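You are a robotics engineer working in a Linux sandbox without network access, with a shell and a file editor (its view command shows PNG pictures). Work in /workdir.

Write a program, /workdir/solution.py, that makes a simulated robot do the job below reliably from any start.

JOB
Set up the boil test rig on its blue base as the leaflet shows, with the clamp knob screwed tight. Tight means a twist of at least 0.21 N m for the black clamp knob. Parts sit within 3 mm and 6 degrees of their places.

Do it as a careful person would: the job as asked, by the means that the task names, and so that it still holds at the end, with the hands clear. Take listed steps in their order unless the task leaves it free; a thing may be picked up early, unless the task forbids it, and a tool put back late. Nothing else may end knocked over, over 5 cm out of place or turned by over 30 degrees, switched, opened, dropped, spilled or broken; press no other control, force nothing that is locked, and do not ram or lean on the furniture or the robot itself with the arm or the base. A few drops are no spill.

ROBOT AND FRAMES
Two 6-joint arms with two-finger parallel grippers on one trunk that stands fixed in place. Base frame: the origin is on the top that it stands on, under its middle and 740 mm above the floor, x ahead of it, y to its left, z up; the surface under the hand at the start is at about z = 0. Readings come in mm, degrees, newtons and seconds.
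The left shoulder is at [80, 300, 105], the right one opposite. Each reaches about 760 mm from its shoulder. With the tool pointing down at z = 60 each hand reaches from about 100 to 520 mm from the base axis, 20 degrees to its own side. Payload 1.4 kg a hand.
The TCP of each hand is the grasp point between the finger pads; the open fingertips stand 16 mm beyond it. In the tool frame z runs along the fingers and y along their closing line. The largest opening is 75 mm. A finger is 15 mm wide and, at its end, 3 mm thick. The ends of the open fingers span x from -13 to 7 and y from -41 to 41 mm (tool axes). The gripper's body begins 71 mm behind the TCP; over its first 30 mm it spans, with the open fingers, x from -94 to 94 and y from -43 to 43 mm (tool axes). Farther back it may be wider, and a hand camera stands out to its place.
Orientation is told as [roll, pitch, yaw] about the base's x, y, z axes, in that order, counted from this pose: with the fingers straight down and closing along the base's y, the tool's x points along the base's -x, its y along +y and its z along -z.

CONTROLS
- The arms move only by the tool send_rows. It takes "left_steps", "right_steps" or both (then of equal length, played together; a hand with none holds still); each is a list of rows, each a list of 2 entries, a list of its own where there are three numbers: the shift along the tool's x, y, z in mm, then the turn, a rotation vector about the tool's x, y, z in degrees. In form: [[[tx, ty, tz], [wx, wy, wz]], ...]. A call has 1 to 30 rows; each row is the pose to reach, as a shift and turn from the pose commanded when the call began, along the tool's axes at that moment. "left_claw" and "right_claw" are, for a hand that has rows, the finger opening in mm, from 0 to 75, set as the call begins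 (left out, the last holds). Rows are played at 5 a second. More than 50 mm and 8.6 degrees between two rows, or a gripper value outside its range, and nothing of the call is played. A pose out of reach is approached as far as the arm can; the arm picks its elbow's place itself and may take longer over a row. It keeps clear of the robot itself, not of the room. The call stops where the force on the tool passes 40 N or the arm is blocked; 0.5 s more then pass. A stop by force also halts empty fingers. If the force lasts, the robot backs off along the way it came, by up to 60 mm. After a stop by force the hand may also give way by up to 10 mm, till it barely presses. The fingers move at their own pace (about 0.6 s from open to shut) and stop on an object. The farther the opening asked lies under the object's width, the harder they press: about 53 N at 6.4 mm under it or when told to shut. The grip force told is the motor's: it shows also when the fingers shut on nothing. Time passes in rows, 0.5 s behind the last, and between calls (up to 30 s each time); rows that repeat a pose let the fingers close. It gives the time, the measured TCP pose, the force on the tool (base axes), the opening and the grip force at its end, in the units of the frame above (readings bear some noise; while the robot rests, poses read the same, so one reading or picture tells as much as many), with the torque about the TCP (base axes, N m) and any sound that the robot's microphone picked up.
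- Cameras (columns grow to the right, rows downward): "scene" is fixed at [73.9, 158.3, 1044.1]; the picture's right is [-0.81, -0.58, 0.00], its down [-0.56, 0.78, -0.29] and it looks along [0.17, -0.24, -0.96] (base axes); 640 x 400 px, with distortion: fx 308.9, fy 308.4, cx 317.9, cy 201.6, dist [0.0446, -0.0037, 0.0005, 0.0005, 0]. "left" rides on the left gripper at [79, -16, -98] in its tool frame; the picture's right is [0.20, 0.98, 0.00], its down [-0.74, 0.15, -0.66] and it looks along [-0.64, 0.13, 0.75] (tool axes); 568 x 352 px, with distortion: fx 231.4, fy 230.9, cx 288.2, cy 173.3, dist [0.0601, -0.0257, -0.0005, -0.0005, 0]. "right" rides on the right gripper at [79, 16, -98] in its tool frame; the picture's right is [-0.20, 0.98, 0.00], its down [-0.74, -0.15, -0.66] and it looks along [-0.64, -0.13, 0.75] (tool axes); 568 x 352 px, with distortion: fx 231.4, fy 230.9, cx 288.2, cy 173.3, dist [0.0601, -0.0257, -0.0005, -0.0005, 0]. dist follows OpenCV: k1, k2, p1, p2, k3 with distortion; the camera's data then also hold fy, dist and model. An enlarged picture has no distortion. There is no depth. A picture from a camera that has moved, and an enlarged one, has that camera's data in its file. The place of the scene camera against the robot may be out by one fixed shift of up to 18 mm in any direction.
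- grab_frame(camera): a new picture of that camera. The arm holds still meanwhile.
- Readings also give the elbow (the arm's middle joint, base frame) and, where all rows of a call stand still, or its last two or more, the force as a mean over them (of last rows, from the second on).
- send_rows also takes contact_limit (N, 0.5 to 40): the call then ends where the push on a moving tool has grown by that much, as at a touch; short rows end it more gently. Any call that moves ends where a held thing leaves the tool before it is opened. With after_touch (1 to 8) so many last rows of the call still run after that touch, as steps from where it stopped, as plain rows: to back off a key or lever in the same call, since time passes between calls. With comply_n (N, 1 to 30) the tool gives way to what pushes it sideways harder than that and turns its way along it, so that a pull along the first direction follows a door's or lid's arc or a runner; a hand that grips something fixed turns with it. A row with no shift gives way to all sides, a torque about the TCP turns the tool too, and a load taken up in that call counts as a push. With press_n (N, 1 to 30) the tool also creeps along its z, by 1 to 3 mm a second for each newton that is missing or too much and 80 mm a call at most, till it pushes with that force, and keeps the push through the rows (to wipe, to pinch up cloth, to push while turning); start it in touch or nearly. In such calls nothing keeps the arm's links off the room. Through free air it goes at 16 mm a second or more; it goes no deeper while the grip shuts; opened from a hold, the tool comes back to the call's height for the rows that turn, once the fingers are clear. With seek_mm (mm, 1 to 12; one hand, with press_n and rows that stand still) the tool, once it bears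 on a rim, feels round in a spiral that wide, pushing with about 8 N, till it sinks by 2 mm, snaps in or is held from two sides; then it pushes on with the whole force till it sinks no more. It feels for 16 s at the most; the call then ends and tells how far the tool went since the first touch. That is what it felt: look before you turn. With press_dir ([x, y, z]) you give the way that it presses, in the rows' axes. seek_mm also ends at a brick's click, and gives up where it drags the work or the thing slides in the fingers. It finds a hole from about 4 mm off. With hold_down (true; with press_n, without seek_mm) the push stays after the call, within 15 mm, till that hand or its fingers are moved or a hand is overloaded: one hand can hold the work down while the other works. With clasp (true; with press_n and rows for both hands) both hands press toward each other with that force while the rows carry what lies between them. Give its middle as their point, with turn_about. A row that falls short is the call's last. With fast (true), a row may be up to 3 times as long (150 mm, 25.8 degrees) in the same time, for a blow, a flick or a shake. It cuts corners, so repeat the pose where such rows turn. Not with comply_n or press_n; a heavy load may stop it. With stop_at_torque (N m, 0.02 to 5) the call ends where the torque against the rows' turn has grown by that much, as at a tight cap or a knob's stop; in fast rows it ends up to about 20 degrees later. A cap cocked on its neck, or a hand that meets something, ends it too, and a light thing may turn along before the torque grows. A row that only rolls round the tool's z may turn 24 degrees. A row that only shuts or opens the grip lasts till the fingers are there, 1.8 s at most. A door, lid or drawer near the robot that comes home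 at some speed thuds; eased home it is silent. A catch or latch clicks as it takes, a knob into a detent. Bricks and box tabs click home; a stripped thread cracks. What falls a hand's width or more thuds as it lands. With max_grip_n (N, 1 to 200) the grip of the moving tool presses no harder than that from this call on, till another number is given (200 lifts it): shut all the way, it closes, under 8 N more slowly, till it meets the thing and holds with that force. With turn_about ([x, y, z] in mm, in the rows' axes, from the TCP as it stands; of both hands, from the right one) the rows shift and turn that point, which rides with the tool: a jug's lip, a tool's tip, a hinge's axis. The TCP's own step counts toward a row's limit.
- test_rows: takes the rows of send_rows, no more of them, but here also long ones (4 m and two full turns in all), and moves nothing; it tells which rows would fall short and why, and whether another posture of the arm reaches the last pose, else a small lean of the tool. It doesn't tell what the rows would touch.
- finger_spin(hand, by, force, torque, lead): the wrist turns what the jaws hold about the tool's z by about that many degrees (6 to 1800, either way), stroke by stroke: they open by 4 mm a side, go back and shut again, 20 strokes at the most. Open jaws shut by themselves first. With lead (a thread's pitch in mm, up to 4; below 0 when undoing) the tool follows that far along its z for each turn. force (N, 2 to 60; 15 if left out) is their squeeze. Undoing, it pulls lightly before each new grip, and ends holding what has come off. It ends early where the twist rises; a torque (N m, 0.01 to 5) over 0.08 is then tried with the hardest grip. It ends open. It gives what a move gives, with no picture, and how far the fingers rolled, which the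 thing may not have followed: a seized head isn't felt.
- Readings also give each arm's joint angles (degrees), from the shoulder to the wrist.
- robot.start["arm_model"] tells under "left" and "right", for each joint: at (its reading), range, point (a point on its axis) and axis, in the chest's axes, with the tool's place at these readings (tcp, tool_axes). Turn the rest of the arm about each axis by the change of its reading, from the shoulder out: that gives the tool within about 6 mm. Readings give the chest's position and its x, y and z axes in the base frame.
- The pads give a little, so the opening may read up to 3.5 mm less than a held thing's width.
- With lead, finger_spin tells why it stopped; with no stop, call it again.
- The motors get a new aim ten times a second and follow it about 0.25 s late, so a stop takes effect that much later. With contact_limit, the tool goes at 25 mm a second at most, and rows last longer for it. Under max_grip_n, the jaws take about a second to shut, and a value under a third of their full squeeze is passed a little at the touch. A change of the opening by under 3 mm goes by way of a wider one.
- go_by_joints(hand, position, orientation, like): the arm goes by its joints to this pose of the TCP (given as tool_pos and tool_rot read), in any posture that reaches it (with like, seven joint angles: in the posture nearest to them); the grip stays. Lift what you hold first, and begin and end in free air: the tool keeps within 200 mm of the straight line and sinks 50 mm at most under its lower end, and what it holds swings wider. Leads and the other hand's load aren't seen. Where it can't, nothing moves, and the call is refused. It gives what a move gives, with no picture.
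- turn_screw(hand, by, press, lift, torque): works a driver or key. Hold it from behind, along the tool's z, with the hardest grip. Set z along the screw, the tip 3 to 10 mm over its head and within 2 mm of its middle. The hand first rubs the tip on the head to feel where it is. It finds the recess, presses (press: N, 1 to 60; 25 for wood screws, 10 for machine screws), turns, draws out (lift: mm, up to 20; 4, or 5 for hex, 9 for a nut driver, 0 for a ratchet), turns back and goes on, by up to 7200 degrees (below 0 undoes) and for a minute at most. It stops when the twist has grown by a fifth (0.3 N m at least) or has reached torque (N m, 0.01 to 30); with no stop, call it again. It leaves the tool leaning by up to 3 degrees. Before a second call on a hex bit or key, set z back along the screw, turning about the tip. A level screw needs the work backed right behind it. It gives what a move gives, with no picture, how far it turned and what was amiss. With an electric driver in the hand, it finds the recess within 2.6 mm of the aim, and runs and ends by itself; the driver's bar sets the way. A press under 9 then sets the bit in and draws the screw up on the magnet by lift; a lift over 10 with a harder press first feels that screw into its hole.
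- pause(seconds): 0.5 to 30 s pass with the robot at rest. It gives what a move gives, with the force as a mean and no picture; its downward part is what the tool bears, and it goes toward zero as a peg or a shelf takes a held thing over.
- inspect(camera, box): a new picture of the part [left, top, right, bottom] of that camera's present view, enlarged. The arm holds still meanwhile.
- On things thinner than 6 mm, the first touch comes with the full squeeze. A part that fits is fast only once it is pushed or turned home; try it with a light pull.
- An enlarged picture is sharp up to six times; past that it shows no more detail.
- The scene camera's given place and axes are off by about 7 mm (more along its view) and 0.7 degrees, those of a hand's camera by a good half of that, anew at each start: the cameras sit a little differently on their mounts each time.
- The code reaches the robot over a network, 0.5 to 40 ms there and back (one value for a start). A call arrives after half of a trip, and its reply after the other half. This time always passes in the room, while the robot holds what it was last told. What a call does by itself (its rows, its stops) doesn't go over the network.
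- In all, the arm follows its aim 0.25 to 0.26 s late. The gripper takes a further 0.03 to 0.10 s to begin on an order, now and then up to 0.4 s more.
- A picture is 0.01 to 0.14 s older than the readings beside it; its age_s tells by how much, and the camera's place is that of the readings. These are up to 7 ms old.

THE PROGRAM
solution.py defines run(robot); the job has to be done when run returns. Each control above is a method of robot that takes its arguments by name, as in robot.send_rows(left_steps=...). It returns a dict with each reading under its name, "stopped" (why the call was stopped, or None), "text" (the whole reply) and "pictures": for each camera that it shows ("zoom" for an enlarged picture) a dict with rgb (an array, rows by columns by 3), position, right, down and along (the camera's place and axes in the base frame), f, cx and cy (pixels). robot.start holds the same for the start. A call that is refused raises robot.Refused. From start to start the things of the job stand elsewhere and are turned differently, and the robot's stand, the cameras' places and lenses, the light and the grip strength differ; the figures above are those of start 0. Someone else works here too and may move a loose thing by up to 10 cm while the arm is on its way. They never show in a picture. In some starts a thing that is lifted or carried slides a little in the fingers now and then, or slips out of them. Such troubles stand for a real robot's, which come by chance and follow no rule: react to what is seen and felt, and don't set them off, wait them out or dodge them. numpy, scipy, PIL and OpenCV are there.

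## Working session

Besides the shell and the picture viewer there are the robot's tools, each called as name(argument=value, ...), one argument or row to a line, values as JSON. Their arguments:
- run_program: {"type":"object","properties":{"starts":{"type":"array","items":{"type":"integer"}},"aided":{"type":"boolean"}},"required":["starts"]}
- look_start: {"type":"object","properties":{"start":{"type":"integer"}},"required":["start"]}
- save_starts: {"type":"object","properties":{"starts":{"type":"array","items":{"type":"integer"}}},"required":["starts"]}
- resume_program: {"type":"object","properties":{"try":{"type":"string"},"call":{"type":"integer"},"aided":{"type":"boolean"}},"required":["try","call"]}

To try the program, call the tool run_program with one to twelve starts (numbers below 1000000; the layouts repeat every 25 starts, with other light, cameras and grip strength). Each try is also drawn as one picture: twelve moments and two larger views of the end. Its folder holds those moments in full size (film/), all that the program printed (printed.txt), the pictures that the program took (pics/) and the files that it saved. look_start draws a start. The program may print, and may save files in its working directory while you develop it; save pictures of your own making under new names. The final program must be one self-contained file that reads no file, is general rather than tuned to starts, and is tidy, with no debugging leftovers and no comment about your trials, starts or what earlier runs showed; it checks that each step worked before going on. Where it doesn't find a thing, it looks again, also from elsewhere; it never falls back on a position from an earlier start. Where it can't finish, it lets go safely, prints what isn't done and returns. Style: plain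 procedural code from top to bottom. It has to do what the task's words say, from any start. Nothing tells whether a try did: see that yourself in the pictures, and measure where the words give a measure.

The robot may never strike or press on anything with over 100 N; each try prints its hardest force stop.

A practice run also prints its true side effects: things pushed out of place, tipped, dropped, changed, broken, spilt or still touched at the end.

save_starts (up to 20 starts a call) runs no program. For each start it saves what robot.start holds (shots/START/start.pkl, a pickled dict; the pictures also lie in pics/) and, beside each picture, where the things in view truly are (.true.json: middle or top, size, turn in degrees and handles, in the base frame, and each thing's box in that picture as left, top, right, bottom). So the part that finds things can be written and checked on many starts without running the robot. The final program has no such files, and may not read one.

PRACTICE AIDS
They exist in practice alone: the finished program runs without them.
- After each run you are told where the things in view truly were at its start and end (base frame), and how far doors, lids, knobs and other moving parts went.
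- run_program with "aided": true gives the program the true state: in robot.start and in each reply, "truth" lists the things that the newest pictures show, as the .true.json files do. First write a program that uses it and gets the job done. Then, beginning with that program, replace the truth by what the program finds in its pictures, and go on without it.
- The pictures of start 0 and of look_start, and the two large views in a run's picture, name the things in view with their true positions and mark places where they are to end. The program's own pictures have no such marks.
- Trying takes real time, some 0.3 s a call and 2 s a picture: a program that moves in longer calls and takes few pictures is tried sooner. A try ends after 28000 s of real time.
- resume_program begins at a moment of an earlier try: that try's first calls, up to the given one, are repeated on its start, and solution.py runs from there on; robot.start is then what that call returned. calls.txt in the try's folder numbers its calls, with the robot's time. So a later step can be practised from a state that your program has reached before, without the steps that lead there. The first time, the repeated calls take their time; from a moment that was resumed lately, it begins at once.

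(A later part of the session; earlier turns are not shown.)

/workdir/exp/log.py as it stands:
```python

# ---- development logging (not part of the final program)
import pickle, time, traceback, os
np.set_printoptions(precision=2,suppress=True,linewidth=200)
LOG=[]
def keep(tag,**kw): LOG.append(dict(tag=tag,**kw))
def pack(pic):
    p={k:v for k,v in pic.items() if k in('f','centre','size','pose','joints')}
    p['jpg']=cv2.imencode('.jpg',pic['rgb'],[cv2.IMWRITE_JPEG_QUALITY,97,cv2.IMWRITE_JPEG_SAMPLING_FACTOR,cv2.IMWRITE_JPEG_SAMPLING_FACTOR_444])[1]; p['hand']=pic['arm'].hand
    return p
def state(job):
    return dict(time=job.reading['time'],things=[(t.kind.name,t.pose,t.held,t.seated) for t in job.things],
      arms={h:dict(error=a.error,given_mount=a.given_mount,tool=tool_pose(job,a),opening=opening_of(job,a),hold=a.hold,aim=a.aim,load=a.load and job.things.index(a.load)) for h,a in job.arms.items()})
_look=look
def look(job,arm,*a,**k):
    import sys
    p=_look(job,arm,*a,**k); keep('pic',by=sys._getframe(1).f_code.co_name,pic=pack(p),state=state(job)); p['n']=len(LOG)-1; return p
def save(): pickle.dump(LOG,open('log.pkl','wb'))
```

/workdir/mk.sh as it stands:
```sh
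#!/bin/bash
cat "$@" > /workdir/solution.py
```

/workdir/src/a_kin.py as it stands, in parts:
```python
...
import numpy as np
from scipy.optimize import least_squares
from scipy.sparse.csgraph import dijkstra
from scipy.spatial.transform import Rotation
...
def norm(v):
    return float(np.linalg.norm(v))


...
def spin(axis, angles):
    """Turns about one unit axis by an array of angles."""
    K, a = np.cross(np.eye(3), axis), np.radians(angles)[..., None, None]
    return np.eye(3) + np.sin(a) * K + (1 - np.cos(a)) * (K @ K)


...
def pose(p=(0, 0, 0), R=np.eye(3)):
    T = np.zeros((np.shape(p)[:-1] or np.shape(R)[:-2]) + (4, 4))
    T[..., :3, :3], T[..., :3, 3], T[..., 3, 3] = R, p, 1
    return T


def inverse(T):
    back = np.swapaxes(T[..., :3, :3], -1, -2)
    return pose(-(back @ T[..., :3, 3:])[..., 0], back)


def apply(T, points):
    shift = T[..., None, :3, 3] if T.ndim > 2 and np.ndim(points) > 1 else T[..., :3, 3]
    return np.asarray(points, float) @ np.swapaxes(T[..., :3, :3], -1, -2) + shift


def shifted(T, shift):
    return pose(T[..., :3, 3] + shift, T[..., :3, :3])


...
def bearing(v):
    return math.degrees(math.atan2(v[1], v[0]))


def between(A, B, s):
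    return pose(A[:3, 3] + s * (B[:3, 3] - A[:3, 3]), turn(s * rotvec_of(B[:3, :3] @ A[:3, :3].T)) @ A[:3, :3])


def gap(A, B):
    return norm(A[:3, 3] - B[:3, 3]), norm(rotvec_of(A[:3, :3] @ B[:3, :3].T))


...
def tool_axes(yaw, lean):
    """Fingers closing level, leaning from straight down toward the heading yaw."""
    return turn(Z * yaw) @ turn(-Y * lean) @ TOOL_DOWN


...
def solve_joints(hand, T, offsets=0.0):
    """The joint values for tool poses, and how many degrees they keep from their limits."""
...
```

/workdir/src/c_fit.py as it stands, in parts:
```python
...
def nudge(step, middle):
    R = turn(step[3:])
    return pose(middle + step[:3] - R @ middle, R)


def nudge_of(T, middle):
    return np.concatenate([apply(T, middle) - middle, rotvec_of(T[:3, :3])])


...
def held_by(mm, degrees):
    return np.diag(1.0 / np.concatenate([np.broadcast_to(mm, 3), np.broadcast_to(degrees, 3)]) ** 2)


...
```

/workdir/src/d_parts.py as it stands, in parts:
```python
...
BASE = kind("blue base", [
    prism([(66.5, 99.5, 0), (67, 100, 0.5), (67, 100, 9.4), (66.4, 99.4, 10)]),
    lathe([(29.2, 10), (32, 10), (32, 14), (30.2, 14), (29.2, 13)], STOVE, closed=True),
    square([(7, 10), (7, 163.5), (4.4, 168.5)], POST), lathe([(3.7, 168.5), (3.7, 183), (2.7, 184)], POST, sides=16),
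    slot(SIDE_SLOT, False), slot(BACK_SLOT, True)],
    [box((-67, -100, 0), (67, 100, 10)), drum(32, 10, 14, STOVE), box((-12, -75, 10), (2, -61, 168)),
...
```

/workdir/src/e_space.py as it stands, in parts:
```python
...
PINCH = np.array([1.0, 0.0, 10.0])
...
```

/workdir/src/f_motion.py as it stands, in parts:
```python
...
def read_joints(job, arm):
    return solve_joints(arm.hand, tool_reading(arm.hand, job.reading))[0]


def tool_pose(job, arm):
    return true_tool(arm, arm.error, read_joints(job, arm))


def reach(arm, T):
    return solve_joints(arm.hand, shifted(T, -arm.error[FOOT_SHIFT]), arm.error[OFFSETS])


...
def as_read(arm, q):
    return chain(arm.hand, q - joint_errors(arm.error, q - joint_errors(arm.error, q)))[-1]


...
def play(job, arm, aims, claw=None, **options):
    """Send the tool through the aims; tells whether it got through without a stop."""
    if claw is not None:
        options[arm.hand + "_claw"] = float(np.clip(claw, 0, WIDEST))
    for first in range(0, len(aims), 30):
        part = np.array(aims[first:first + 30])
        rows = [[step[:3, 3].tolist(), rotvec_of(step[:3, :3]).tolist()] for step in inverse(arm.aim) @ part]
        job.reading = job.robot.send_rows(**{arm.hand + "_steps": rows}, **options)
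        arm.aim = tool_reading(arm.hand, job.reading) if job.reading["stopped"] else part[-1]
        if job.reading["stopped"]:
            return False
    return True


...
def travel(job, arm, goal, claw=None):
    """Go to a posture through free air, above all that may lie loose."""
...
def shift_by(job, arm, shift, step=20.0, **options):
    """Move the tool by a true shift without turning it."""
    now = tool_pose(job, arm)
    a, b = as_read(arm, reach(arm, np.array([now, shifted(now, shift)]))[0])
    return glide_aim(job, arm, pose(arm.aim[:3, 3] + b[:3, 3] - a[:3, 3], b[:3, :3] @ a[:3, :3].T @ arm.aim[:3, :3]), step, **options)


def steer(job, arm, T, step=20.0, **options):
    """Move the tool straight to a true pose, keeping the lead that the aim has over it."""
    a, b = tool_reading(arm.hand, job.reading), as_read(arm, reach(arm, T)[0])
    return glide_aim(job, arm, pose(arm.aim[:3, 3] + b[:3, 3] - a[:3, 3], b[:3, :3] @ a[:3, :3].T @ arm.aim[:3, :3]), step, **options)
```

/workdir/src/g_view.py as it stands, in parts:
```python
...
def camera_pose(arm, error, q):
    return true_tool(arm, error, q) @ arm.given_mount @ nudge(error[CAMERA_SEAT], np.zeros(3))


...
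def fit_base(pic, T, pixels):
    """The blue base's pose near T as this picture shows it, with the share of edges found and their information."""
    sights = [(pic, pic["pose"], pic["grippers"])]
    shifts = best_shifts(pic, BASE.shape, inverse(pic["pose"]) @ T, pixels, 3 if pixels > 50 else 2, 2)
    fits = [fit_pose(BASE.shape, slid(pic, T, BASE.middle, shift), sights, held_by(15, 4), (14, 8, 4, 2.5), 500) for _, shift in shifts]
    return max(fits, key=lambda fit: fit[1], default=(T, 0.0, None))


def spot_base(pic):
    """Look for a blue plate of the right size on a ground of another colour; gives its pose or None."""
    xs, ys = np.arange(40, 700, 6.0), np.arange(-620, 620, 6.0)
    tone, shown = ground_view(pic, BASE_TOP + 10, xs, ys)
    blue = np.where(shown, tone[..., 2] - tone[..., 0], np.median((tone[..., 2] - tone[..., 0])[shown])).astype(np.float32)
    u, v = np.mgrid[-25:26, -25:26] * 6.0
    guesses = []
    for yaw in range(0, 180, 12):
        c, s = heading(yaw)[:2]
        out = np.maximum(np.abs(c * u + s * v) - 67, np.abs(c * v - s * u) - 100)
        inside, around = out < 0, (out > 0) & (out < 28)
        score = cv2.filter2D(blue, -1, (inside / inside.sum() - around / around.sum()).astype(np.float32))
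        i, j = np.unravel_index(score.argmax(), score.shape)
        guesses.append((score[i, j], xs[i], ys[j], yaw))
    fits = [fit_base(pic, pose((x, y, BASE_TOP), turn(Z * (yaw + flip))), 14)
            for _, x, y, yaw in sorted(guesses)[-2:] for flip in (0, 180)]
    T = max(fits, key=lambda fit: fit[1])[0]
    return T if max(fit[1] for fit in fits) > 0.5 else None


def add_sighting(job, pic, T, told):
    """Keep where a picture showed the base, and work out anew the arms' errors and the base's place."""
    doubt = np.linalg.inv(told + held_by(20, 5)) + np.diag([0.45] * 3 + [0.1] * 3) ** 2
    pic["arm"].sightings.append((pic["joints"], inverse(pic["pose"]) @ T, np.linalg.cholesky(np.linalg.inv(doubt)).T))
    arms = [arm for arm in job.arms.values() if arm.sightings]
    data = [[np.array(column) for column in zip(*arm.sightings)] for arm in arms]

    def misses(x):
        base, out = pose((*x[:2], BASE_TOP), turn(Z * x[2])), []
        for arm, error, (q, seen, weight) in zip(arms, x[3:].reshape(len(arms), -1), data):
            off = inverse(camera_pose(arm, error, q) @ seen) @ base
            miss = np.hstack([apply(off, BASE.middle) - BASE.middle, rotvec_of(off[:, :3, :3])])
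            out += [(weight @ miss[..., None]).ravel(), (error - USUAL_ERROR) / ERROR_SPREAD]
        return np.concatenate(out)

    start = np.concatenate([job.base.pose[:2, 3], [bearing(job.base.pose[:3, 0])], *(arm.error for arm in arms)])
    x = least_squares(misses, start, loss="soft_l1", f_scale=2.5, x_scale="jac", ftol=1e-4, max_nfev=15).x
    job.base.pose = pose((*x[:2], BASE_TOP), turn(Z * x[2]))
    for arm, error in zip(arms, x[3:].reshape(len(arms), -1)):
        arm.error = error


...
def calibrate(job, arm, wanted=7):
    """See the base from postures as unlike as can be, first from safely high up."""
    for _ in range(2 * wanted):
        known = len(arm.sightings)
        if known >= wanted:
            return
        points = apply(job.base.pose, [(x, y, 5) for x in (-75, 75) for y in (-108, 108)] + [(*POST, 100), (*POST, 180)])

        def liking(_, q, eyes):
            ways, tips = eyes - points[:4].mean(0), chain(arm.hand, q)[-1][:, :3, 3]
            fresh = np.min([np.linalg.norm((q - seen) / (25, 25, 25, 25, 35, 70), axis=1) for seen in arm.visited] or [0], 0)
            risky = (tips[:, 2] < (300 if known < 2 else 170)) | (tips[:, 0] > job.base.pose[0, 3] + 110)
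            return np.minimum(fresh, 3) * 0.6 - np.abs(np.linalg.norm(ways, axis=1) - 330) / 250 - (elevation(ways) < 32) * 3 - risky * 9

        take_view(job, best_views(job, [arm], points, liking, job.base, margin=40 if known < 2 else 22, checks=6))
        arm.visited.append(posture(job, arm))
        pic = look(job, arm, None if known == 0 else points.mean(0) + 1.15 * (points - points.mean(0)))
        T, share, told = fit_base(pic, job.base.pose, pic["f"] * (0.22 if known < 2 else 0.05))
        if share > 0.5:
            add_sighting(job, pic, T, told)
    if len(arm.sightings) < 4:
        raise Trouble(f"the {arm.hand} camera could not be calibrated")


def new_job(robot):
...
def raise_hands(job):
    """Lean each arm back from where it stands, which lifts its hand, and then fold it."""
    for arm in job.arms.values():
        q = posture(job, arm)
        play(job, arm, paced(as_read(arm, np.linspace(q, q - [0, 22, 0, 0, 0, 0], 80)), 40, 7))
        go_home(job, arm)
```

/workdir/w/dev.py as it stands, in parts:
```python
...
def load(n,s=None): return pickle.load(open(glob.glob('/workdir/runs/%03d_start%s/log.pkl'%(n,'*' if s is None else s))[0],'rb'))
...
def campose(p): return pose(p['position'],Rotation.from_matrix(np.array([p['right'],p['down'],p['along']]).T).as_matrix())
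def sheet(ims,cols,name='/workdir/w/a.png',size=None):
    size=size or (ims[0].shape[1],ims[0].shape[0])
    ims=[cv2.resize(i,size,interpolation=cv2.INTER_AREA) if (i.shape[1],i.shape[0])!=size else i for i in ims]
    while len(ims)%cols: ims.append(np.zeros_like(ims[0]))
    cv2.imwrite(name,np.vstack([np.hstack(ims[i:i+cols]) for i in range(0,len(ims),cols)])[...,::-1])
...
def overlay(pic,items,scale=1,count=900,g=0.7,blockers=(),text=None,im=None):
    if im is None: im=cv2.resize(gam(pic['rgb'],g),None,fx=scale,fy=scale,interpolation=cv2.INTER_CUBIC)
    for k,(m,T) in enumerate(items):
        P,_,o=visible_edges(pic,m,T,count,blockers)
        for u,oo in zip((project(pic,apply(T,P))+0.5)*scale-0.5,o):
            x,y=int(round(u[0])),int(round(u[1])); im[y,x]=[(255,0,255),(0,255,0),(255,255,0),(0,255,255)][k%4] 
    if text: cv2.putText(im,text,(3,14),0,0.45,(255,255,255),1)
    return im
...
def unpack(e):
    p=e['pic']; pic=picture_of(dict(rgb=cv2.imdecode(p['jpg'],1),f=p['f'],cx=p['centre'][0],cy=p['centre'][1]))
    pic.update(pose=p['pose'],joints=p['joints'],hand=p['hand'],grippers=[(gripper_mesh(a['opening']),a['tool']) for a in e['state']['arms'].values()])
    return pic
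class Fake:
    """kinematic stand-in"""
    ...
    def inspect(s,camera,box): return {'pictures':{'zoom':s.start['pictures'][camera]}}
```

run_program(
  starts=[2,9,12,16,17,14],
)

```text
start 2: the program ran to its end; ended at 134 s after 69 calls; force stops 0; side effects: none; picture: runs/010_start2/film.png
truly, at the start (base frame, mm): round heat tile middle [359.0, 419.0, 16.0], turned 87.0 degrees; brass test burner middle [374.0, 350.0, 20.0], turned -108.0 degrees; white wick roll middle [520.0, 316.0, 11.0], turned 90.0 degrees; copper simmer ring middle [399.0, -78.0, 15.0], turned -82.0 degrees; black spacer middle [268.0, -282.0, 39.0], turned -163.0 degrees; red pot ring middle [39.0, -140.0, 10.0], turned 6.0 degrees; small test pot middle [130.0, 162.0, 25.0], turned -16.0 degrees; cork lid middle [361.0, 511.0, 9.0], turned -54.0 degrees; orange probe bung middle [199.0, 8.0, 18.0], turned 139.0 degrees; green probe arm middle [470.0, -257.0, 19.0], turned -89.0 degrees; dial thermometer middle [180.0, -67.0, 21.0], turned -147.0 degrees; draft screen middle [425.0, 255.0, 54.0], turned -90.0 degrees; draft screen middle [425.0, 380.0, 54.0], turned -90.0 degrees; black clamp knob middle [216.0, -361.0, 11.0], turned 31.0 degrees; boil test rig board middle [344.0, 80.0, 25.0], turned -90.0 degrees; blue rig base middle [314.0, 80.0, 102.0], turned -90.0 degrees
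truly, at the end (base frame, mm): round heat tile middle [359.0, 419.0, 16.0], turned 87.0 degrees; brass test burner middle [374.0, 350.0, 20.0], turned -108.0 degrees; white wick roll middle [520.0, 316.0, 11.0], turned 90.0 degrees; copper simmer ring middle [399.0, -78.0, 15.0], turned -82.0 degrees; black spacer middle [268.0, -282.0, 39.0], turned -163.0 degrees; red pot ring middle [39.0, -140.0, 10.0], turned 6.0 degrees; small test pot middle [130.0, 162.0, 25.0], turned -16.0 degrees; cork lid middle [361.0, 511.0, 9.0], turned -54.0 degrees; orange probe bung middle [199.0, 8.0, 18.0], turned 139.0 degrees; green probe arm middle [470.0, -257.0, 19.0], turned -89.0 degrees; dial thermometer middle [180.0, -67.0, 21.0], turned -147.0 degrees; draft screen middle [425.0, 255.0, 54.0], turned -90.0 degrees; draft screen middle [425.0, 380.0, 54.0], turned -90.0 degrees; black clamp knob middle [216.0, -361.0, 11.0], turned 31.0 degrees; teal pack towel middle [165.0, -662.0, 21.0]
base [318.7   64.19   9.  ] 11.0
left 7 [-0.   -0.33  0.99  0.74 -2.07 -2.31  0.23  0.1   0.    0.    0.34 -0.88  0.67 -3.88 -0.42 -0.17 -0.21]
right 7 [ 0.65  0.21 -0.05 -2.5  -0.91 -7.15  0.59  0.38 -0.03  0.97 -0.14  3.09  1.99  2.23 -0.51  0.2  -0.13]
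base [314.5  84.3   9. ] 1.789975516007443 73.2 2.794556589
r 72 427 347; r 79 438 360; r 76 464 305; l 85 434 308; l 78 449 358; l 71 468 368; l 80 470 413; l 81 423 317; r 83 448 308; r 63 511 397; l 75 412 292; l 74 445 347; l 69 485 423; l 75 493 410; l 83 410 286; 133.5 3.9199753210000003

start 9: the program ran to its end; ended at 155 s after 75 calls; force stops 0; side effects: none; picture: runs/010_start9/film.png
truly, at the start (base frame, mm): round heat tile middle [187.0, 238.0, 14.0], turned 102.0 degrees; brass test burner middle [179.0, 391.0, 16.0], turned 151.0 degrees; white wick roll middle [375.0, 431.0, 24.0], turned 102.0 degrees; copper simmer ring middle [428.0, 194.0, 15.0], turned 131.0 degrees; black spacer middle [68.0, -96.0, 30.0], turned 73.0 degrees; black spacer middle [493.0, -117.0, 39.0], turned 102.0 degrees; red pot ring middle [293.0, -112.0, 19.0], turned -169.0 degrees; small test pot middle [516.0, 451.0, 30.0], turned -69.0 degrees; cork lid middle [179.0, 493.0, 14.0], turned 48.0 degrees; orange probe bung middle [438.0, 4.0, 18.0], turned 163.0 degrees; green probe arm middle [431.0, -270.0, 10.0], turned 152.0 degrees; dial thermometer middle [425.0, -88.0, 30.0], turned 159.0 degrees; draft screen middle [425.0, 355.0, 54.0], turned -90.0 degrees; draft screen middle [425.0, 480.0, 54.0], turned -90.0 degrees; black clamp knob middle [165.0, 55.0, 15.0], turned 94.0 degrees; blue bandana middle [470.0, -568.0, 25.0]
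truly, at the end (base frame, mm): round heat tile middle [187.0, 238.0, 14.0], turned 102.0 degrees; brass test burner middle [179.0, 391.0, 16.0], turned 151.0 degrees; white wick roll middle [375.0, 431.0, 24.0], turned 102.0 degrees; copper simmer ring middle [428.0, 194.0, 15.0], turned 131.0 degrees; black spacer middle [68.0, -96.0, 30.0], turned 73.0 degrees; black spacer middle [493.0, -117.0, 39.0], turned 102.0 degrees; red pot ring middle [293.0, -112.0, 19.0], turned -169.0 degrees; small test pot middle [516.0, 451.0, 30.0], turned -69.0 degrees; cork lid middle [179.0, 493.0, 14.0], turned 48.0 degrees; orange probe bung middle [438.0, 4.0, 18.0], turned 163.0 degrees; green probe arm middle [431.0, -270.0, 10.0], turned 152.0 degrees; dial thermometer middle [425.0, -88.0, 30.0], turned 159.0 degrees; draft screen middle [425.0, 355.0, 54.0], turned -90.0 degrees; draft screen middle [425.0, 480.0, 54.0], turned -90.0 degrees; black clamp knob middle [165.0, 55.0, 15.0], turned 94.0 degrees; teal pack towel middle [165.0, -562.0, 21.0]
base [316.07 178.84   9.  ] 11.1
left 7 [ 0.    0.1   0.08 -0.08  0.87  0.5   0.02  0.1   0.    0.   -1.36  5.2  -0.39 -0.94 -0.29  0.29  0.11]
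right 7 [ 0.71  0.91 -0.66 -0.41  2.19 -2.57  0.62  0.6  -0.03  1.23  0.35 -1.18  2.36 -1.78 -0.19  0.44  0.31]
base [315.29 179.25   9.  ] 0.2215943162446829 74.6 2.749162814
r 83 448 312; r 85 412 279; l 73 420 322; r 80 437 291; r 77 473 378; r 71 401 317; l 83 373 318; l 76 431 322; r 83 451 312; l 76 397 302; l 71 455 318; l 63 462 373; l 57 458 367; l 69 452 356; l 80 472 327; 155.1 3.929114823

start 12: the program ran to its end; ended at 167 s after 76 calls; force stops 0; side effects: none; picture: runs/010_start12/film.png
truly, at the start (base frame, mm): round heat tile middle [135.0, 67.0, 7.0], turned -178.0 degrees; brass test burner middle [366.0, 24.0, 20.0], turned 124.0 degrees; white wick roll middle [125.0, -80.0, 15.0], turned 71.0 degrees; copper simmer ring middle [196.0, -190.0, 15.0], turned 94.0 degrees; black spacer middle [417.0, -181.0, 39.0], turned 99.0 degrees; black spacer middle [203.0, -16.0, 39.0], turned -6.0 degrees; red pot ring middle [428.0, -490.0, 19.0], turned -177.0 degrees; small test pot middle [242.0, 285.0, 30.0], turned -179.0 degrees; cork lid middle [273.0, 90.0, 18.0], turned -151.0 degrees; orange probe bung middle [553.0, -441.0, 9.0], turned -109.0 degrees; green probe arm middle [387.0, -269.0, 19.0], turned 158.0 degrees; dial thermometer middle [140.0, -429.0, 12.0], turned 126.0 degrees; draft screen middle [425.0, 55.0, 54.0], turned -90.0 degrees; draft screen middle [425.0, 180.0, 54.0], turned -90.0 degrees; black clamp knob middle [412.0, -585.0, 11.0], turned 150.0 degrees; teal pack towel middle [165.0, -862.0, 21.0]
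truly, at the end (base frame, mm): round heat tile middle [135.0, 67.0, 7.0], turned -178.0 degrees; brass test burner middle [366.0, 24.0, 20.0], turned 124.0 degrees; copper simmer ring middle [196.0, -190.0, 15.0], turned 94.0 degrees; black spacer middle [417.0, -181.0, 39.0], turned 99.0 degrees; black spacer middle [203.0, -16.0, 39.0], turned -6.0 degrees; red pot ring middle [428.0, -490.0, 19.0], turned -177.0 degrees; small test pot middle [242.0, 285.0, 30.0], turned -179.0 degrees; cork lid middle [273.0, 90.0, 18.0], turned -151.0 degrees; orange probe bung middle [553.0, -441.0, 9.0], turned -109.0 degrees; green probe arm middle [387.0, -269.0, 19.0], turned 158.0 degrees; dial thermometer middle [140.0, -429.0, 12.0], turned 126.0 degrees; draft screen middle [425.0, 55.0, 54.0], turned -90.0 degrees; draft screen middle [425.0, 180.0, 54.0], turned -90.0 degrees; black clamp knob middle [412.0, -585.0, 11.0], turned 150.0 degrees
base [ 307.29 -127.82    9.  ] 11.1
left 7 [ 0.    1.4  -0.56  0.19  0.11  1.64  0.3   0.33 -0.    0.   -1.1   1.77  3.72  2.71  0.19  0.22  0.19]
right 7 [-1.49 -0.32 -0.6   3.87 -0.39  0.52  0.    1.35  0.05 -0.84 -2.32 -0.45 -4.49 12.73  0.66 -0.12 -0.06]
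base [ 308.69 -125.05    9.  ] -0.750129047721208 77.6 2.8632827250000004
r 72 392 296; r 76 420 342; r 78 450 339; l 45 421 376; r 77 427 367; r 77 432 325; r 69 448 324; r 83 454 355; l 75 405 319; r 82 434 288; l 80 411 304; l 76 420 334; l 69 476 352; l 78 387 268; r 60 508 403; 166.9 4.077392411

start 16: the program ran to its end; ended at 169 s after 75 calls; force stops 0; side effects: none; picture: runs/010_start16/film.png
truly, at the start (base frame, mm): round heat tile middle [294.0, 382.0, 12.0], turned -82.0 degrees; brass test burner middle [402.0, 402.0, 11.0], turned 50.0 degrees; white wick roll middle [573.0, 262.0, 15.0], turned -167.0 degrees; copper simmer ring middle [140.0, 161.0, 6.0], turned 154.0 degrees; black spacer middle [155.0, -346.0, 30.0], turned -84.0 degrees; black spacer middle [304.0, -449.0, 12.0], turned -177.0 degrees; red pot ring middle [481.0, -434.0, 15.0], turned 140.0 degrees; small test pot middle [176.0, 269.0, 30.0], turned -171.0 degrees; cork lid middle [111.0, 2.0, 9.0], turned -7.0 degrees; orange probe bung middle [277.0, -532.0, 9.0], turned -143.0 degrees; green probe arm middle [390.0, -198.0, 19.0], turned 173.0 degrees; dial thermometer middle [178.0, -254.0, 30.0], turned 120.0 degrees; draft screen middle [425.0, 155.0, 54.0], turned -90.0 degrees; draft screen middle [425.0, 280.0, 54.0], turned -90.0 degrees; blue rig base middle [314.0, -20.0, 102.0], turned -90.0 degrees; boil test rig board middle [344.0, -20.0, 25.0], turned -90.0 degrees
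truly, at the end (base frame, mm): round heat tile middle [294.0, 382.0, 12.0], turned -82.0 degrees; brass test burner middle [402.0, 402.0, 11.0], turned 50.0 degrees; white wick roll middle [573.0, 262.0, 15.0], turned -167.0 degrees; copper simmer ring middle [140.0, 161.0, 6.0], turned 154.0 degrees; black spacer middle [304.0, -449.0, 12.0], turned -177.0 degrees; red pot ring middle [481.0, -434.0, 15.0], turned 140.0 degrees; small test pot middle [176.0, 269.0, 30.0], turned -171.0 degrees; cork lid middle [111.0, 2.0, 9.0], turned -7.0 degrees; orange probe bung middle [277.0, -532.0, 9.0], turned -143.0 degrees; green probe arm middle [390.0, -198.0, 19.0], turned 173.0 degrees; dial thermometer middle [178.0, -254.0, 30.0], turned 120.0 degrees; draft screen middle [425.0, 155.0, 54.0], turned -90.0 degrees; draft screen middle [425.0, 280.0, 54.0], turned -90.0 degrees; blue rig base middle [314.0, -20.0, 102.0], turned -90.0 degrees; boil test rig board middle [344.0, -20.0, 25.0], turned -90.0 degrees
base [336.91 -31.76   9.  ] 11.0
left 7 [-0.    0.37  0.2   3.63  1.15  1.11  0.05  0.32 -0.   -0.   -2.83  6.09 -3.41 -1.34  0.23  0.5   0.27]
right 7 [-1.43 -0.13  2.34  3.87 -0.33 -3.47 -0.15 -0.87  0.03  0.96 -0.02 -2.75 -2.58 -1.66 -0.23 -0.22 -0.23]
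base [301.34 -24.51   9.  ] 0.04252344425510726 76.2 2.846053734
r 74 468 331; r 81 425 430; r 88 456 325; l 77 410 310; r 82 472 358; r 78 447 318; r 73 394 292; r 81 492 361; r 79 425 343; r 79 458 328; l 83 437 343; l 67 434 337; l 74 408 298; l 77 450 335; l 76 365 271; 169.1 4.100698802

start 17: the program crashed; ended at 41 s after 23 calls; force stops 0; side effects: none; picture: runs/010_start17/film.png
truly, at the start (base frame, mm): brass test burner middle [154.0, 252.0, 20.0], turned 57.0 degrees; white wick roll middle [333.0, 385.0, 24.0], turned -109.0 degrees; copper simmer ring middle [404.0, 71.0, 15.0], turned -117.0 degrees; black spacer middle [406.0, -51.0, 39.0], turned 29.0 degrees; black spacer middle [358.0, -86.0, 39.0], turned -77.0 degrees; red pot ring middle [486.0, -239.0, 10.0], turned 104.0 degrees; small test pot middle [221.0, 330.0, 34.0], turned 90.0 degrees; cork lid middle [67.0, 103.0, 9.0], turned 70.0 degrees; orange probe bung middle [306.0, -272.0, 18.0], turned 66.0 degrees; green probe arm middle [196.0, -276.0, 19.0], turned 63.0 degrees; dial thermometer middle [173.0, -118.0, 30.0], turned 94.0 degrees; draft screen middle [375.0, 255.0, 54.0], turned -90.0 degrees; draft screen middle [375.0, 380.0, 54.0], turned -90.0 degrees; black clamp knob middle [88.0, 8.0, 11.0], turned 15.0 degrees; boil test rig leaflet middle [554.0, 80.0, 133.0], turned -90.0 degrees; boil test rig board middle [294.0, 80.0, 25.0], turned -90.0 degrees
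truly, at the end (base frame, mm): brass test burner middle [154.0, 252.0, 20.0], turned 57.0 degrees; white wick roll middle [333.0, 385.0, 24.0], turned -109.0 degrees; copper simmer ring middle [404.0, 71.0, 15.0], turned -117.0 degrees; black spacer middle [406.0, -51.0, 39.0], turned 29.0 degrees; black spacer middle [358.0, -86.0, 39.0], turned -77.0 degrees; red pot ring middle [486.0, -239.0, 10.0], turned 104.0 degrees; small test pot middle [221.0, 330.0, 34.0], turned 90.0 degrees; cork lid middle [67.0, 103.0, 9.0], turned 70.0 degrees; orange probe bung middle [306.0, -272.0, 18.0], turned 66.0 degrees; green probe arm middle [196.0, -276.0, 19.0], turned 63.0 degrees; dial thermometer middle [173.0, -118.0, 30.0], turned 94.0 degrees; draft screen middle [375.0, 255.0, 54.0], turned -90.0 degrees; draft screen middle [375.0, 380.0, 54.0], turned -90.0 degrees; black clamp knob middle [88.0, 8.0, 11.0], turned 15.0 degrees; blue rig base middle [264.0, 80.0, 102.0], turned -90.0 degrees; boil test rig board middle [294.0, 80.0, 25.0], turned -90.0 degrees
base [247.78  65.59   9.  ] 11.1
Traceback (most recent call last):
  File "solution.py", line 1031, in run
    try: run2(robot)
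         ~~~~^^^^^^^
  File "solution.py", line 1037, in run2
    calibrate(job,a); print(a.hand,len(a.visited),a.error)
    ~~~~~~~~~^^^^^^^
  File "solution.py", line 982, in calibrate
    take_view(job, best_views(job, [arm], points, liking, job.base, margin=40 if known < 2 else 22, checks=6))
    ~~~~~~~~~^^^^^^^^^^^^^^^^^^^^^^^^^^^^^^^^^^^^^^^^^^^^^^^^^^^^^^^^^^^^^^^^^^^^^^^^^^^^^^^^^^^^^^^^^^^^^^^^^
  File "solution.py", line 866, in take_view
    travel(job, arm, q, NARROW)
    ~~~~~~^^^^^^^^^^^^^^^^^^^^^
  File "solution.py", line 764, in travel
    done = play(job, arm, aims + aims[-1:], claw)
  File "solution.py", line 730, in play
    job.reading = job.robot.send_rows(**{arm.hand + "_steps": rows}, **options)
                  ~~~~~~~~~~~~~~~~~~~^^^^^^^^^^^^^^^^^^^^^^^^^^^^^^^^^^^^^^^^^^
Refused: row 1 steps farther than a row can; nothing moved

start 14: the program crashed; ended at 63 s after 36 calls; force stops 0; side effects: none; picture: runs/010_start14/film.png
truly, at the start (base frame, mm): round heat tile middle [304.0, 227.0, 16.0], turned -55.0 degrees; brass test burner middle [500.0, 158.0, 18.0], turned 84.0 degrees; white wick roll middle [392.0, 222.0, 24.0], turned 40.0 degrees; copper simmer ring middle [203.0, -58.0, 15.0], turned 39.0 degrees; black spacer middle [133.0, -287.0, 12.0], turned -99.0 degrees; black spacer middle [101.0, -125.0, 30.0], turned -76.0 degrees; red pot ring middle [378.0, -338.0, 19.0], turned -15.0 degrees; small test pot middle [398.0, 286.0, 30.0], turned 97.0 degrees; cork lid middle [377.0, 109.0, 18.0], turned 92.0 degrees; orange probe bung middle [122.0, -459.0, 9.0], turned 144.0 degrees; green probe arm middle [435.0, -191.0, 19.0], turned 74.0 degrees; dial thermometer middle [202.0, -531.0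, 21.0], turned 103.0 degrees; draft screen middle [425.0, 55.0, 54.0], turned -90.0 degrees; draft screen middle [425.0, 180.0, 54.0], turned -90.0 degrees; black clamp knob middle [357.0, -487.0, 20.0], turned -71.0 degrees; blue rig base middle [314.0, -120.0, 102.0], turned -90.0 degrees
truly, at the end (base frame, mm): brass test burner middle [500.0, 158.0, 18.0], turned 84.0 degrees; white wick roll middle [392.0, 222.0, 24.0], turned 40.0 degrees; copper simmer ring middle [203.0, -58.0, 15.0], turned 39.0 degrees; black spacer middle [133.0, -287.0, 12.0], turned -99.0 degrees; black spacer middle [101.0, -125.0, 30.0], turned -76.0 degrees; red pot ring middle [378.0, -338.0, 19.0], turned -15.0 degrees; small test pot middle [398.0, 286.0, 30.0], turned 97.0 degrees; cork lid middle [377.0, 109.0, 18.0], turned 92.0 degrees; orange probe bung middle [122.0, -459.0, 9.0], turned 144.0 degrees; green probe arm middle [435.0, -191.0, 19.0], turned 74.0 degrees; dial thermometer middle [202.0, -531.0, 21.0], turned 103.0 degrees; draft screen middle [425.0, 55.0, 54.0], turned -90.0 degrees; draft screen middle [425.0, 180.0, 54.0], turned -90.0 degrees; black clamp knob middle [357.0, -487.0, 20.0], turned -71.0 degrees; blue rig base middle [314.0, -120.0, 102.0], turned -90.0 degrees; boil test rig board middle [344.0, -120.0, 25.0], turned -90.0 degrees
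base [ 322.16 -141.67    9.  ] 10.8
Traceback (most recent call last):
  File "solution.py", line 1031, in run
    try: run2(robot)
         ~~~~^^^^^^^
  File "solution.py", line 1037, in run2
    calibrate(job,a); print(a.hand,len(a.visited),a.error)
    ~~~~~~~~~^^^^^^^
  File "solution.py", line 989, in calibrate
    raise Trouble(f"the {arm.hand} camera could not be calibrated")
<run_path>.Trouble: the left camera could not be calibrated
```

```bash
cd /workdir/w; cat > t.py <<'EOF'
exec(open('dev.py').read())
ims=[]
for s,B in ((14,[314,-120,9]),(16,[314,-20,9])):
    L=load(10,s)
    for e in [e for e in L if e.get('by')=='calibrate'][:10]:
        pic=unpack(e); B0=e['state']['things'][0][1]
        T,sh,told=fit_base(pic,B0,pic['f']*.22)
        ims.append(overlay(pic,[(BASE.shape,inverse(pic['pose'])@T),(BASE.shape,inverse(pic['pose'])@B0)],1,1500,text='%d %s %.2f'%(s,pic['hand'],sh)))
sheet(ims,4,size=(480,297))
EOF
python3 t.py
```

```text
(no output)
```

View /workdir/w/a.png

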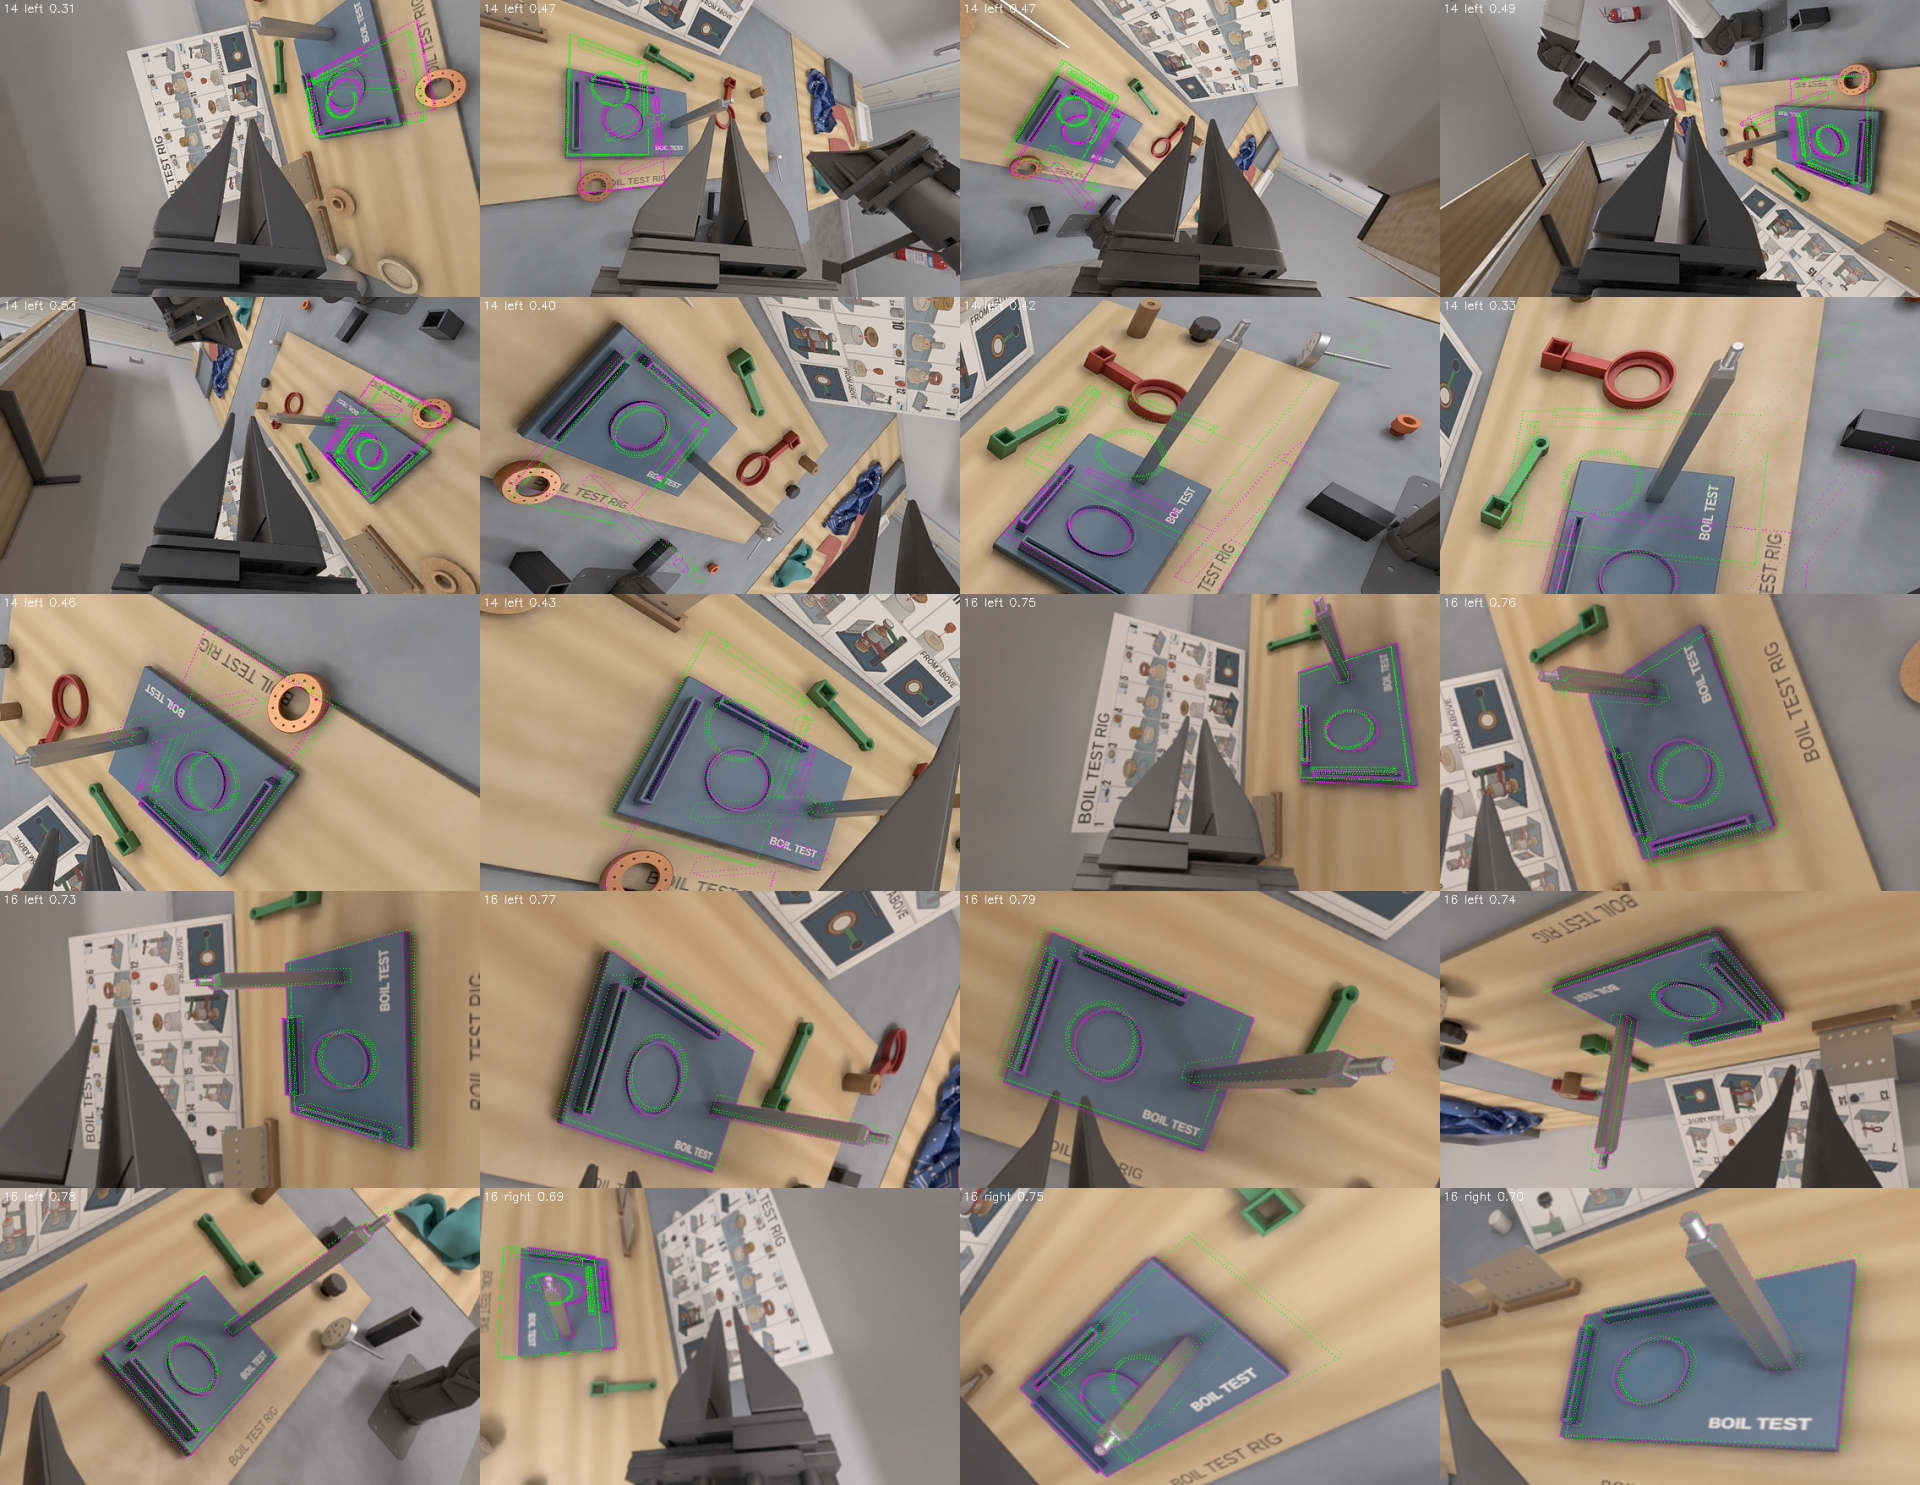

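```bash
cd /workdir; python3 - <<'EOF'
s=open('src/g_view.py').read()
a=s.index('    start = np.concatenate([job.base.pose[:2, 3]'); b=s.index('    job.base.pose = pose((*x[:2]')
s=s[:a]+'''    x = np.concatenate([job.base.pose[:2, 3], [bearing(job.base.pose[:3, 0])], *(arm.error for arm in arms)])
    for round_number in range(5):
        miss = misses(x)
        slopes = np.column_stack([misses(x + 0.01 * step) - miss for step in np.eye(len(x))]) / 0.01
        weight = 1 / np.sqrt(1 + (miss / 2.5) ** 2 * (round_number > 1))
        x -= np.linalg.lstsq(slopes * weight[:, None], miss * weight, rcond=None)[0]
'''+s[b:]
s=s.replace('''for _, x, y, yaw in sorted(guesses)[-2:] for flip in (0, 180)]
    T = max(fits, key=lambda fit: fit[1])[0]
    return T if max(fit[1] for fit in fits) > 0.5 else None''','''for _, x, y, yaw in sorted(guesses)[-3:] for flip in (0, 90, 180, 270)]
    T, share, _ = max(fits, key=lambda fit: fit[1])
    return T if share > 0.56 else None''').replace("if share > 0.5:\n            add_s","if share > 0.56:\n            add_s")
open('src/g_view.py','w').write(s)
s=open('src/a_kin.py').read().replace('from scipy.optimize import least_squares\n','').replace('K, a = np.cross(np.eye(3), axis), np.radians(angles)[..., None, None]','x, y, z = axis\n    K, a = np.array([[0, -z, y], [z, 0, -x], [-y, x, 0]]), np.radians(angles)[..., None, None]')
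open('src/a_kin.py','w').write(s)
EOF
cd w; cat > t.py <<'EOF'
exec(open('dev.py').read())
ims=[]
for s in (2,9,12,16,14,17):
    L=load(10,s); e=L[0]; pic=unpack(e); T=spot_base(pic); print(s,T[:3,3],bearing(T[:3,0]))
    ims.append(overlay(pic,[(BASE.shape,inverse(pic['pose'])@T)],1,1500))
    c=[e for e in L if e['tag']=='cal']
    if not c: continue
    job=new_job(Fake(s)); job.base.pose=pose(c[0]['state']['things'][0][1][:3,3])
    for h,a in job.arms.items(): a.given_mount=c[0]['state']['arms'][h]['given_mount']; a.sightings=list(c[0]['s'][h])
    q,seen,W=a.sightings.pop(); C=camera_pose(a,a.error,q)
    add_sighting(job,dict(arm=a,joints=q,pose=C),C@seen,held_by(.3,.1)); print(job.base.pose[:3,3],bearing(job.base.pose[:3,0]))
    for h,a in job.arms.items():
        print(h,a.error); M=np.array([nudge_of(inverse(camera_pose(a,a.error,q)@seen)@job.base.pose,BASE.middle) for q,seen,W in a.sightings]); print('   rms',np.sqrt((M**2).mean(0)))
        if s==16: print(M)
sheet(ims,3)
EOF
python3 t.py
```

```text
2 [318.67  64.19  15.45] -2.6128832370716966
[314.71  84.33   9.  ] 1.821452013564531
left [ 0.73 -0.3   0.86  0.75 -2.1  -2.43  0.32  0.18  0.03 -0.8   0.41 -1.08  0.23 -3.13 -0.42 -0.19 -0.22]
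   rms [1.18 0.87 1.04 0.37 0.45 0.21]
right [ 0.68  0.18 -0.17 -2.32 -0.88 -7.27  0.58  0.43 -0.03  0.8  -0.31  3.16  1.78  3.2  -0.54  0.14 -0.1 ]
   rms [1.43 0.84 1.54 0.25 0.41 0.23]
9 [315.32 178.79  15.93] -0.38547200571603996
[315.5  179.45   9.  ] 0.19458808147888346
left [ 0.45  0.07  0.11 -0.09  0.89  0.51  0.03  0.15  0.03 -1.02 -0.88  5.27 -0.54 -0.43 -0.28  0.3   0.12]
   rms [0.62 0.8  0.85 0.32 0.47 0.23]
right [ 0.74  1.   -0.8  -0.41  2.24 -2.59  0.65  0.64 -0.03  1.02 -0.06 -0.93  2.5  -1.61 -0.14  0.41  0.27]
   rms [0.81 0.98 1.43 0.12 0.37 0.23]
12 [ 306.93 -127.27   21.29] 1.1057746457481459
[ 309.1  -124.96    9.  ] -0.7165349208232491
left [-0.66  1.35 -0.46  0.19  0.14  1.63  0.28  0.41 -0.05  0.86 -0.85  1.53  4.17  2.47  0.23  0.24  0.21]
   rms [1.04 0.8  0.92 0.24 0.84 0.26]
right [-1.5  -0.25 -0.82  4.09 -0.42  0.42 -0.04  1.32  0.05 -0.86 -2.61 -0.59 -4.93 13.35  0.62 -0.12 -0.06]
   rms [0.33 0.56 1.16 0.43 0.27 0.53]
16 [336.78 -31.6   33.45] 1.3237206901750591
[301.35 -23.84   9.  ] 0.17306424871057524
left [ 0.35  0.42  0.36  3.46  1.17  1.03  0.1   0.34 -0.02 -0.92 -1.92  6.63 -3.67 -1.19  0.15  0.42  0.21]
   rms [1.12 1.02 1.46 0.45 0.53 0.22]
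[[ 0.82 -1.73 -1.04  0.05 -0.22  0.28]
 [-0.2   0.91 -0.29 -0.02  0.08  0.28]
 [-0.83  0.61 -0.98  0.06 -0.5  -0.38]
 [-1.26  1.06  3.08 -1.07 -0.97  0.03]
 [ 0.48  0.7  -0.81  0.38 -0.82  0.15]
 [-2.33 -0.15  1.15  0.08 -0.2   0.08]
 [ 0.28 -1.19 -1.14 -0.3   0.06 -0.04]]
right [-1.23  0.04  2.09  4.19 -0.23 -3.4  -0.3  -0.66  0.02  0.92 -0.14 -2.51 -2.86 -2.28 -0.21 -0.27 -0.27]
   rms [3.32 1.63 3.29 0.2  0.66 0.29]
[[ 8.39  4.2  -0.45 -0.19 -0.06 -0.17]
 [ 0.05  0.72  0.47 -0.47 -0.01 -0.16]
 [ 0.38 -0.44  0.56  0.02 -0.67  0.33]
 [-0.25  0.04 -1.71  0.1  -0.71  0.29]
 [-1.06  0.37 -1.06  0.1  -0.84  0.24]
 [ 2.23  0.42 -7.99 -0.01  1.03 -0.51]
 [-0.66 -0.1   2.69  0.07 -0.58 -0.1 ]]
14 [ 341.2  -150.     58.35] -0.2531629327708272
17 [247.77  65.55  18.74] -1.3354612365983154
```

```bash
cd /workdir/w; ls ../runs/010_start16/pics | head -5; cat ../runs/010_start16/pics/$(ls ../runs/010_start16/pics | grep json | sed -n 5p); head -8 ../runs/010_start16/calls.txt | cut -c1-200; cat > t.py <<'EOF'
exec(open('dev.py').read())
import json
for s in (16,):
    L=[e for e in load(10,s) if e['tag']=='pic']; F=sorted(f for f in glob.glob(f'../runs/010_start{s}/pics/*.json') if '/000_' not in f and 'true' not in f)
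    print(len(L),len(F))
    for e,f in list(zip(L,F))[:15]:
        j=json.load(open(f)); h=e['pic']['hand']; q=solve_joints(h,campose(j)@inverse(e['state']['arms'][h]['given_mount']))[0]
        print(h,q-e['pic']['joints'],e['pic']['joints'].round(),j.get('age_s'))
EOF
python3 t.py
```

```text
000_left.json
000_left.png
000_right.json
000_right.png
000_scene.json
{"position": [266.3, 93.2, 390.4], "right": [-0.6871, -0.1083, -0.7185], "down": [0.0751, 0.9729, -0.2184], "along": [0.7227, -0.204, -0.6603], "f": 233.8, "cx": 288.0, "cy": 172.1, "age_s": 0.037}1 1.8 s send_rows
2 3.7 s send_rows
3 5.2 s send_rows
4 7.2 s send_rows
5 11.0 s send_rows
6 11.0 s inspect
7 12.9 s send_rows
8 12.9 s inspect
30 30
left [-0.05  0.21 -0.11 -0.1  -0.02 -0.03] [-30. -19. -10.  66.  30. -99.] 0.018
left [-0.05  0.04  0.1  -0.36 -0.09 -0.16] [ -18.  -18.   26.   18.   37. -101.] 0.037
left [-0.05  0.05 -0.02 -0.08 -0.08  0.05] [-51. -21. -12.  65.   6. -96.] 0.035
left [ 0.14  0.1  -0.07 -0.14  0.06  0.12] [ -88.  -27.   28.   17.  -48. -103.] 0.022
left [ 0.84 -0.04  0.11 -0.24  0.55  0.69] [-62. -51.  31.  68. -15. 105.] 0.038
left [ 0.24 -0.1   0.16 -0.13 -0.06  0.3 ] [-82.   6.   4.  78. -35.  87.] 0.025
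left [ 0.28 -0.12  0.24 -0.26  0.11  0.23] [-62. -33.  24.  71. -23. -27.] 0.018
left [-0.12 -0.01  0.02 -0.48  0.05 -0.45] [ 38. -10.  27.  72.  61. -98.] 0.028
right [ 0.18  0.3  -0.45 -0.13 -0.04  0.33] [-13.  -3.   2.  52. -64.  85.] 0.031
right [ 0.06  0.01  0.07 -0.14  0.13 -0.01] [ 29. -14. -12.  67.   5. -97.] 0.03
right [-0.28  0.07 -0.05 -0.32 -0.06 -0.29] [ 108.  -43.   43.   29.   64. -104.] 0.017
right [-0.18 -0.16  0.18 -0.32  0.04 -0.37] [107. -12.  -2.  76.  62. -73.] 0.016
right [-0.24  0.42 -0.54  0.09 -0.35 -0.02] [ 69. -22.  -3.  51.   6.  89.] 0.03
right [ 0.64  0.38 -0.   -1.37  0.44  1.07] [-35. -64.  67.  21. -70. 108.] 0.018
right [ 1.25  0.04 -0.04 -0.39  1.13  0.78] [-12. -54.  21.  65. -31. -71.] 0.032
```

```bash
cd /workdir; grep -n "pause\|hold\|jmove" exp/e2.py | cut -c1-200
python3 - <<'EOF'
s=open('src/f_motion.py').read()
s=s.replace('''    for first in range(0, len(aims), 30):
        part = np.array(aims[first:first + 30])
''','''    count = math.ceil(max(np.divide(gap(arm.aim, aims[0]), (45, 8))))
    aims = [between(arm.aim, aims[0], k / count) for k in range(1, count)] + list(aims)
    for first in range(0, len(aims), 30):
        part = np.array(aims[first:first + 30])
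''')
open('src/f_motion.py','w').write(s)
EOF
cat > exp/e5.py <<'EOF'
def run(robot):
    job=new_job(robot); raise_hands(job); arm=job.arms['right']; out=[]
    def given(): 
        s=robot.inspect(camera='right',box=[0,0,568,352])['pictures']['zoom']
        return solve_joints('right',pose(s['position'],Rotation.from_matrix(np.column_stack([s['right'],s['down'],s['along']])).as_matrix())@inverse(arm.given_mount))[0]
    for q in ([108,-43,43,29,64,-104],[69,-22,-3,51,6,89],[-35,-64,67,21,-70,108],[-12,-54,21,65,-31,-71]):
        q=np.array(q,float); t=job.reading['time']; travel(job,arm,q); g=solve_joints('right',as_read(arm,q))[0]
        print('read ',read_joints(job,arm)-g,job.reading['time']-t); print('given',given()-g)
        for k in range(3):
            job.reading=robot.pause(seconds=.5); print('read ',read_joints(job,arm)-g); 
        print('given',given()-g)
    # settling on a point
    T0=pose([330,-100,150],tool_axes(35,30)); travel(job,arm,reach(arm,shifted(T0,40*Z))[0]); rng=np.random.default_rng(1)
    for n in range(6):
        T=T0@nudge(rng.normal(size=6)*[2,2,2,1,1,1],PINCH); o=[]
        for k in range(5):
            (steer(job,arm,T) if k<2 else shift_by(job,arm,apply(T,PINCH)-apply(tool_pose(job,arm),PINCH))); now=tool_pose(job,arm); o.append('%.1f/%.1f'%(norm(apply(T,PINCH)-apply(now,PINCH)),gap(T,now)[1]))
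        print(*o)
    for n in range(3):
        a=tool_pose(job,arm); o=[]
        for k in range(4): shift_by(job,arm,-Z*5*(-1)**n); o.append(str(apply(tool_pose(job,arm),PINCH)-apply(a,PINCH)))
        print(*o)
EOF
./mk.sh src/[a-g]_*.py exp/log.py exp/e5.py
```

```text
17:        jmove(h,HOME(h))
18:    jmove(h,T); rows(h,[T]); return True
26:    for h in HANDS: jmove(h,HOME(h))
39:        jmove(h,HOME(h))
```

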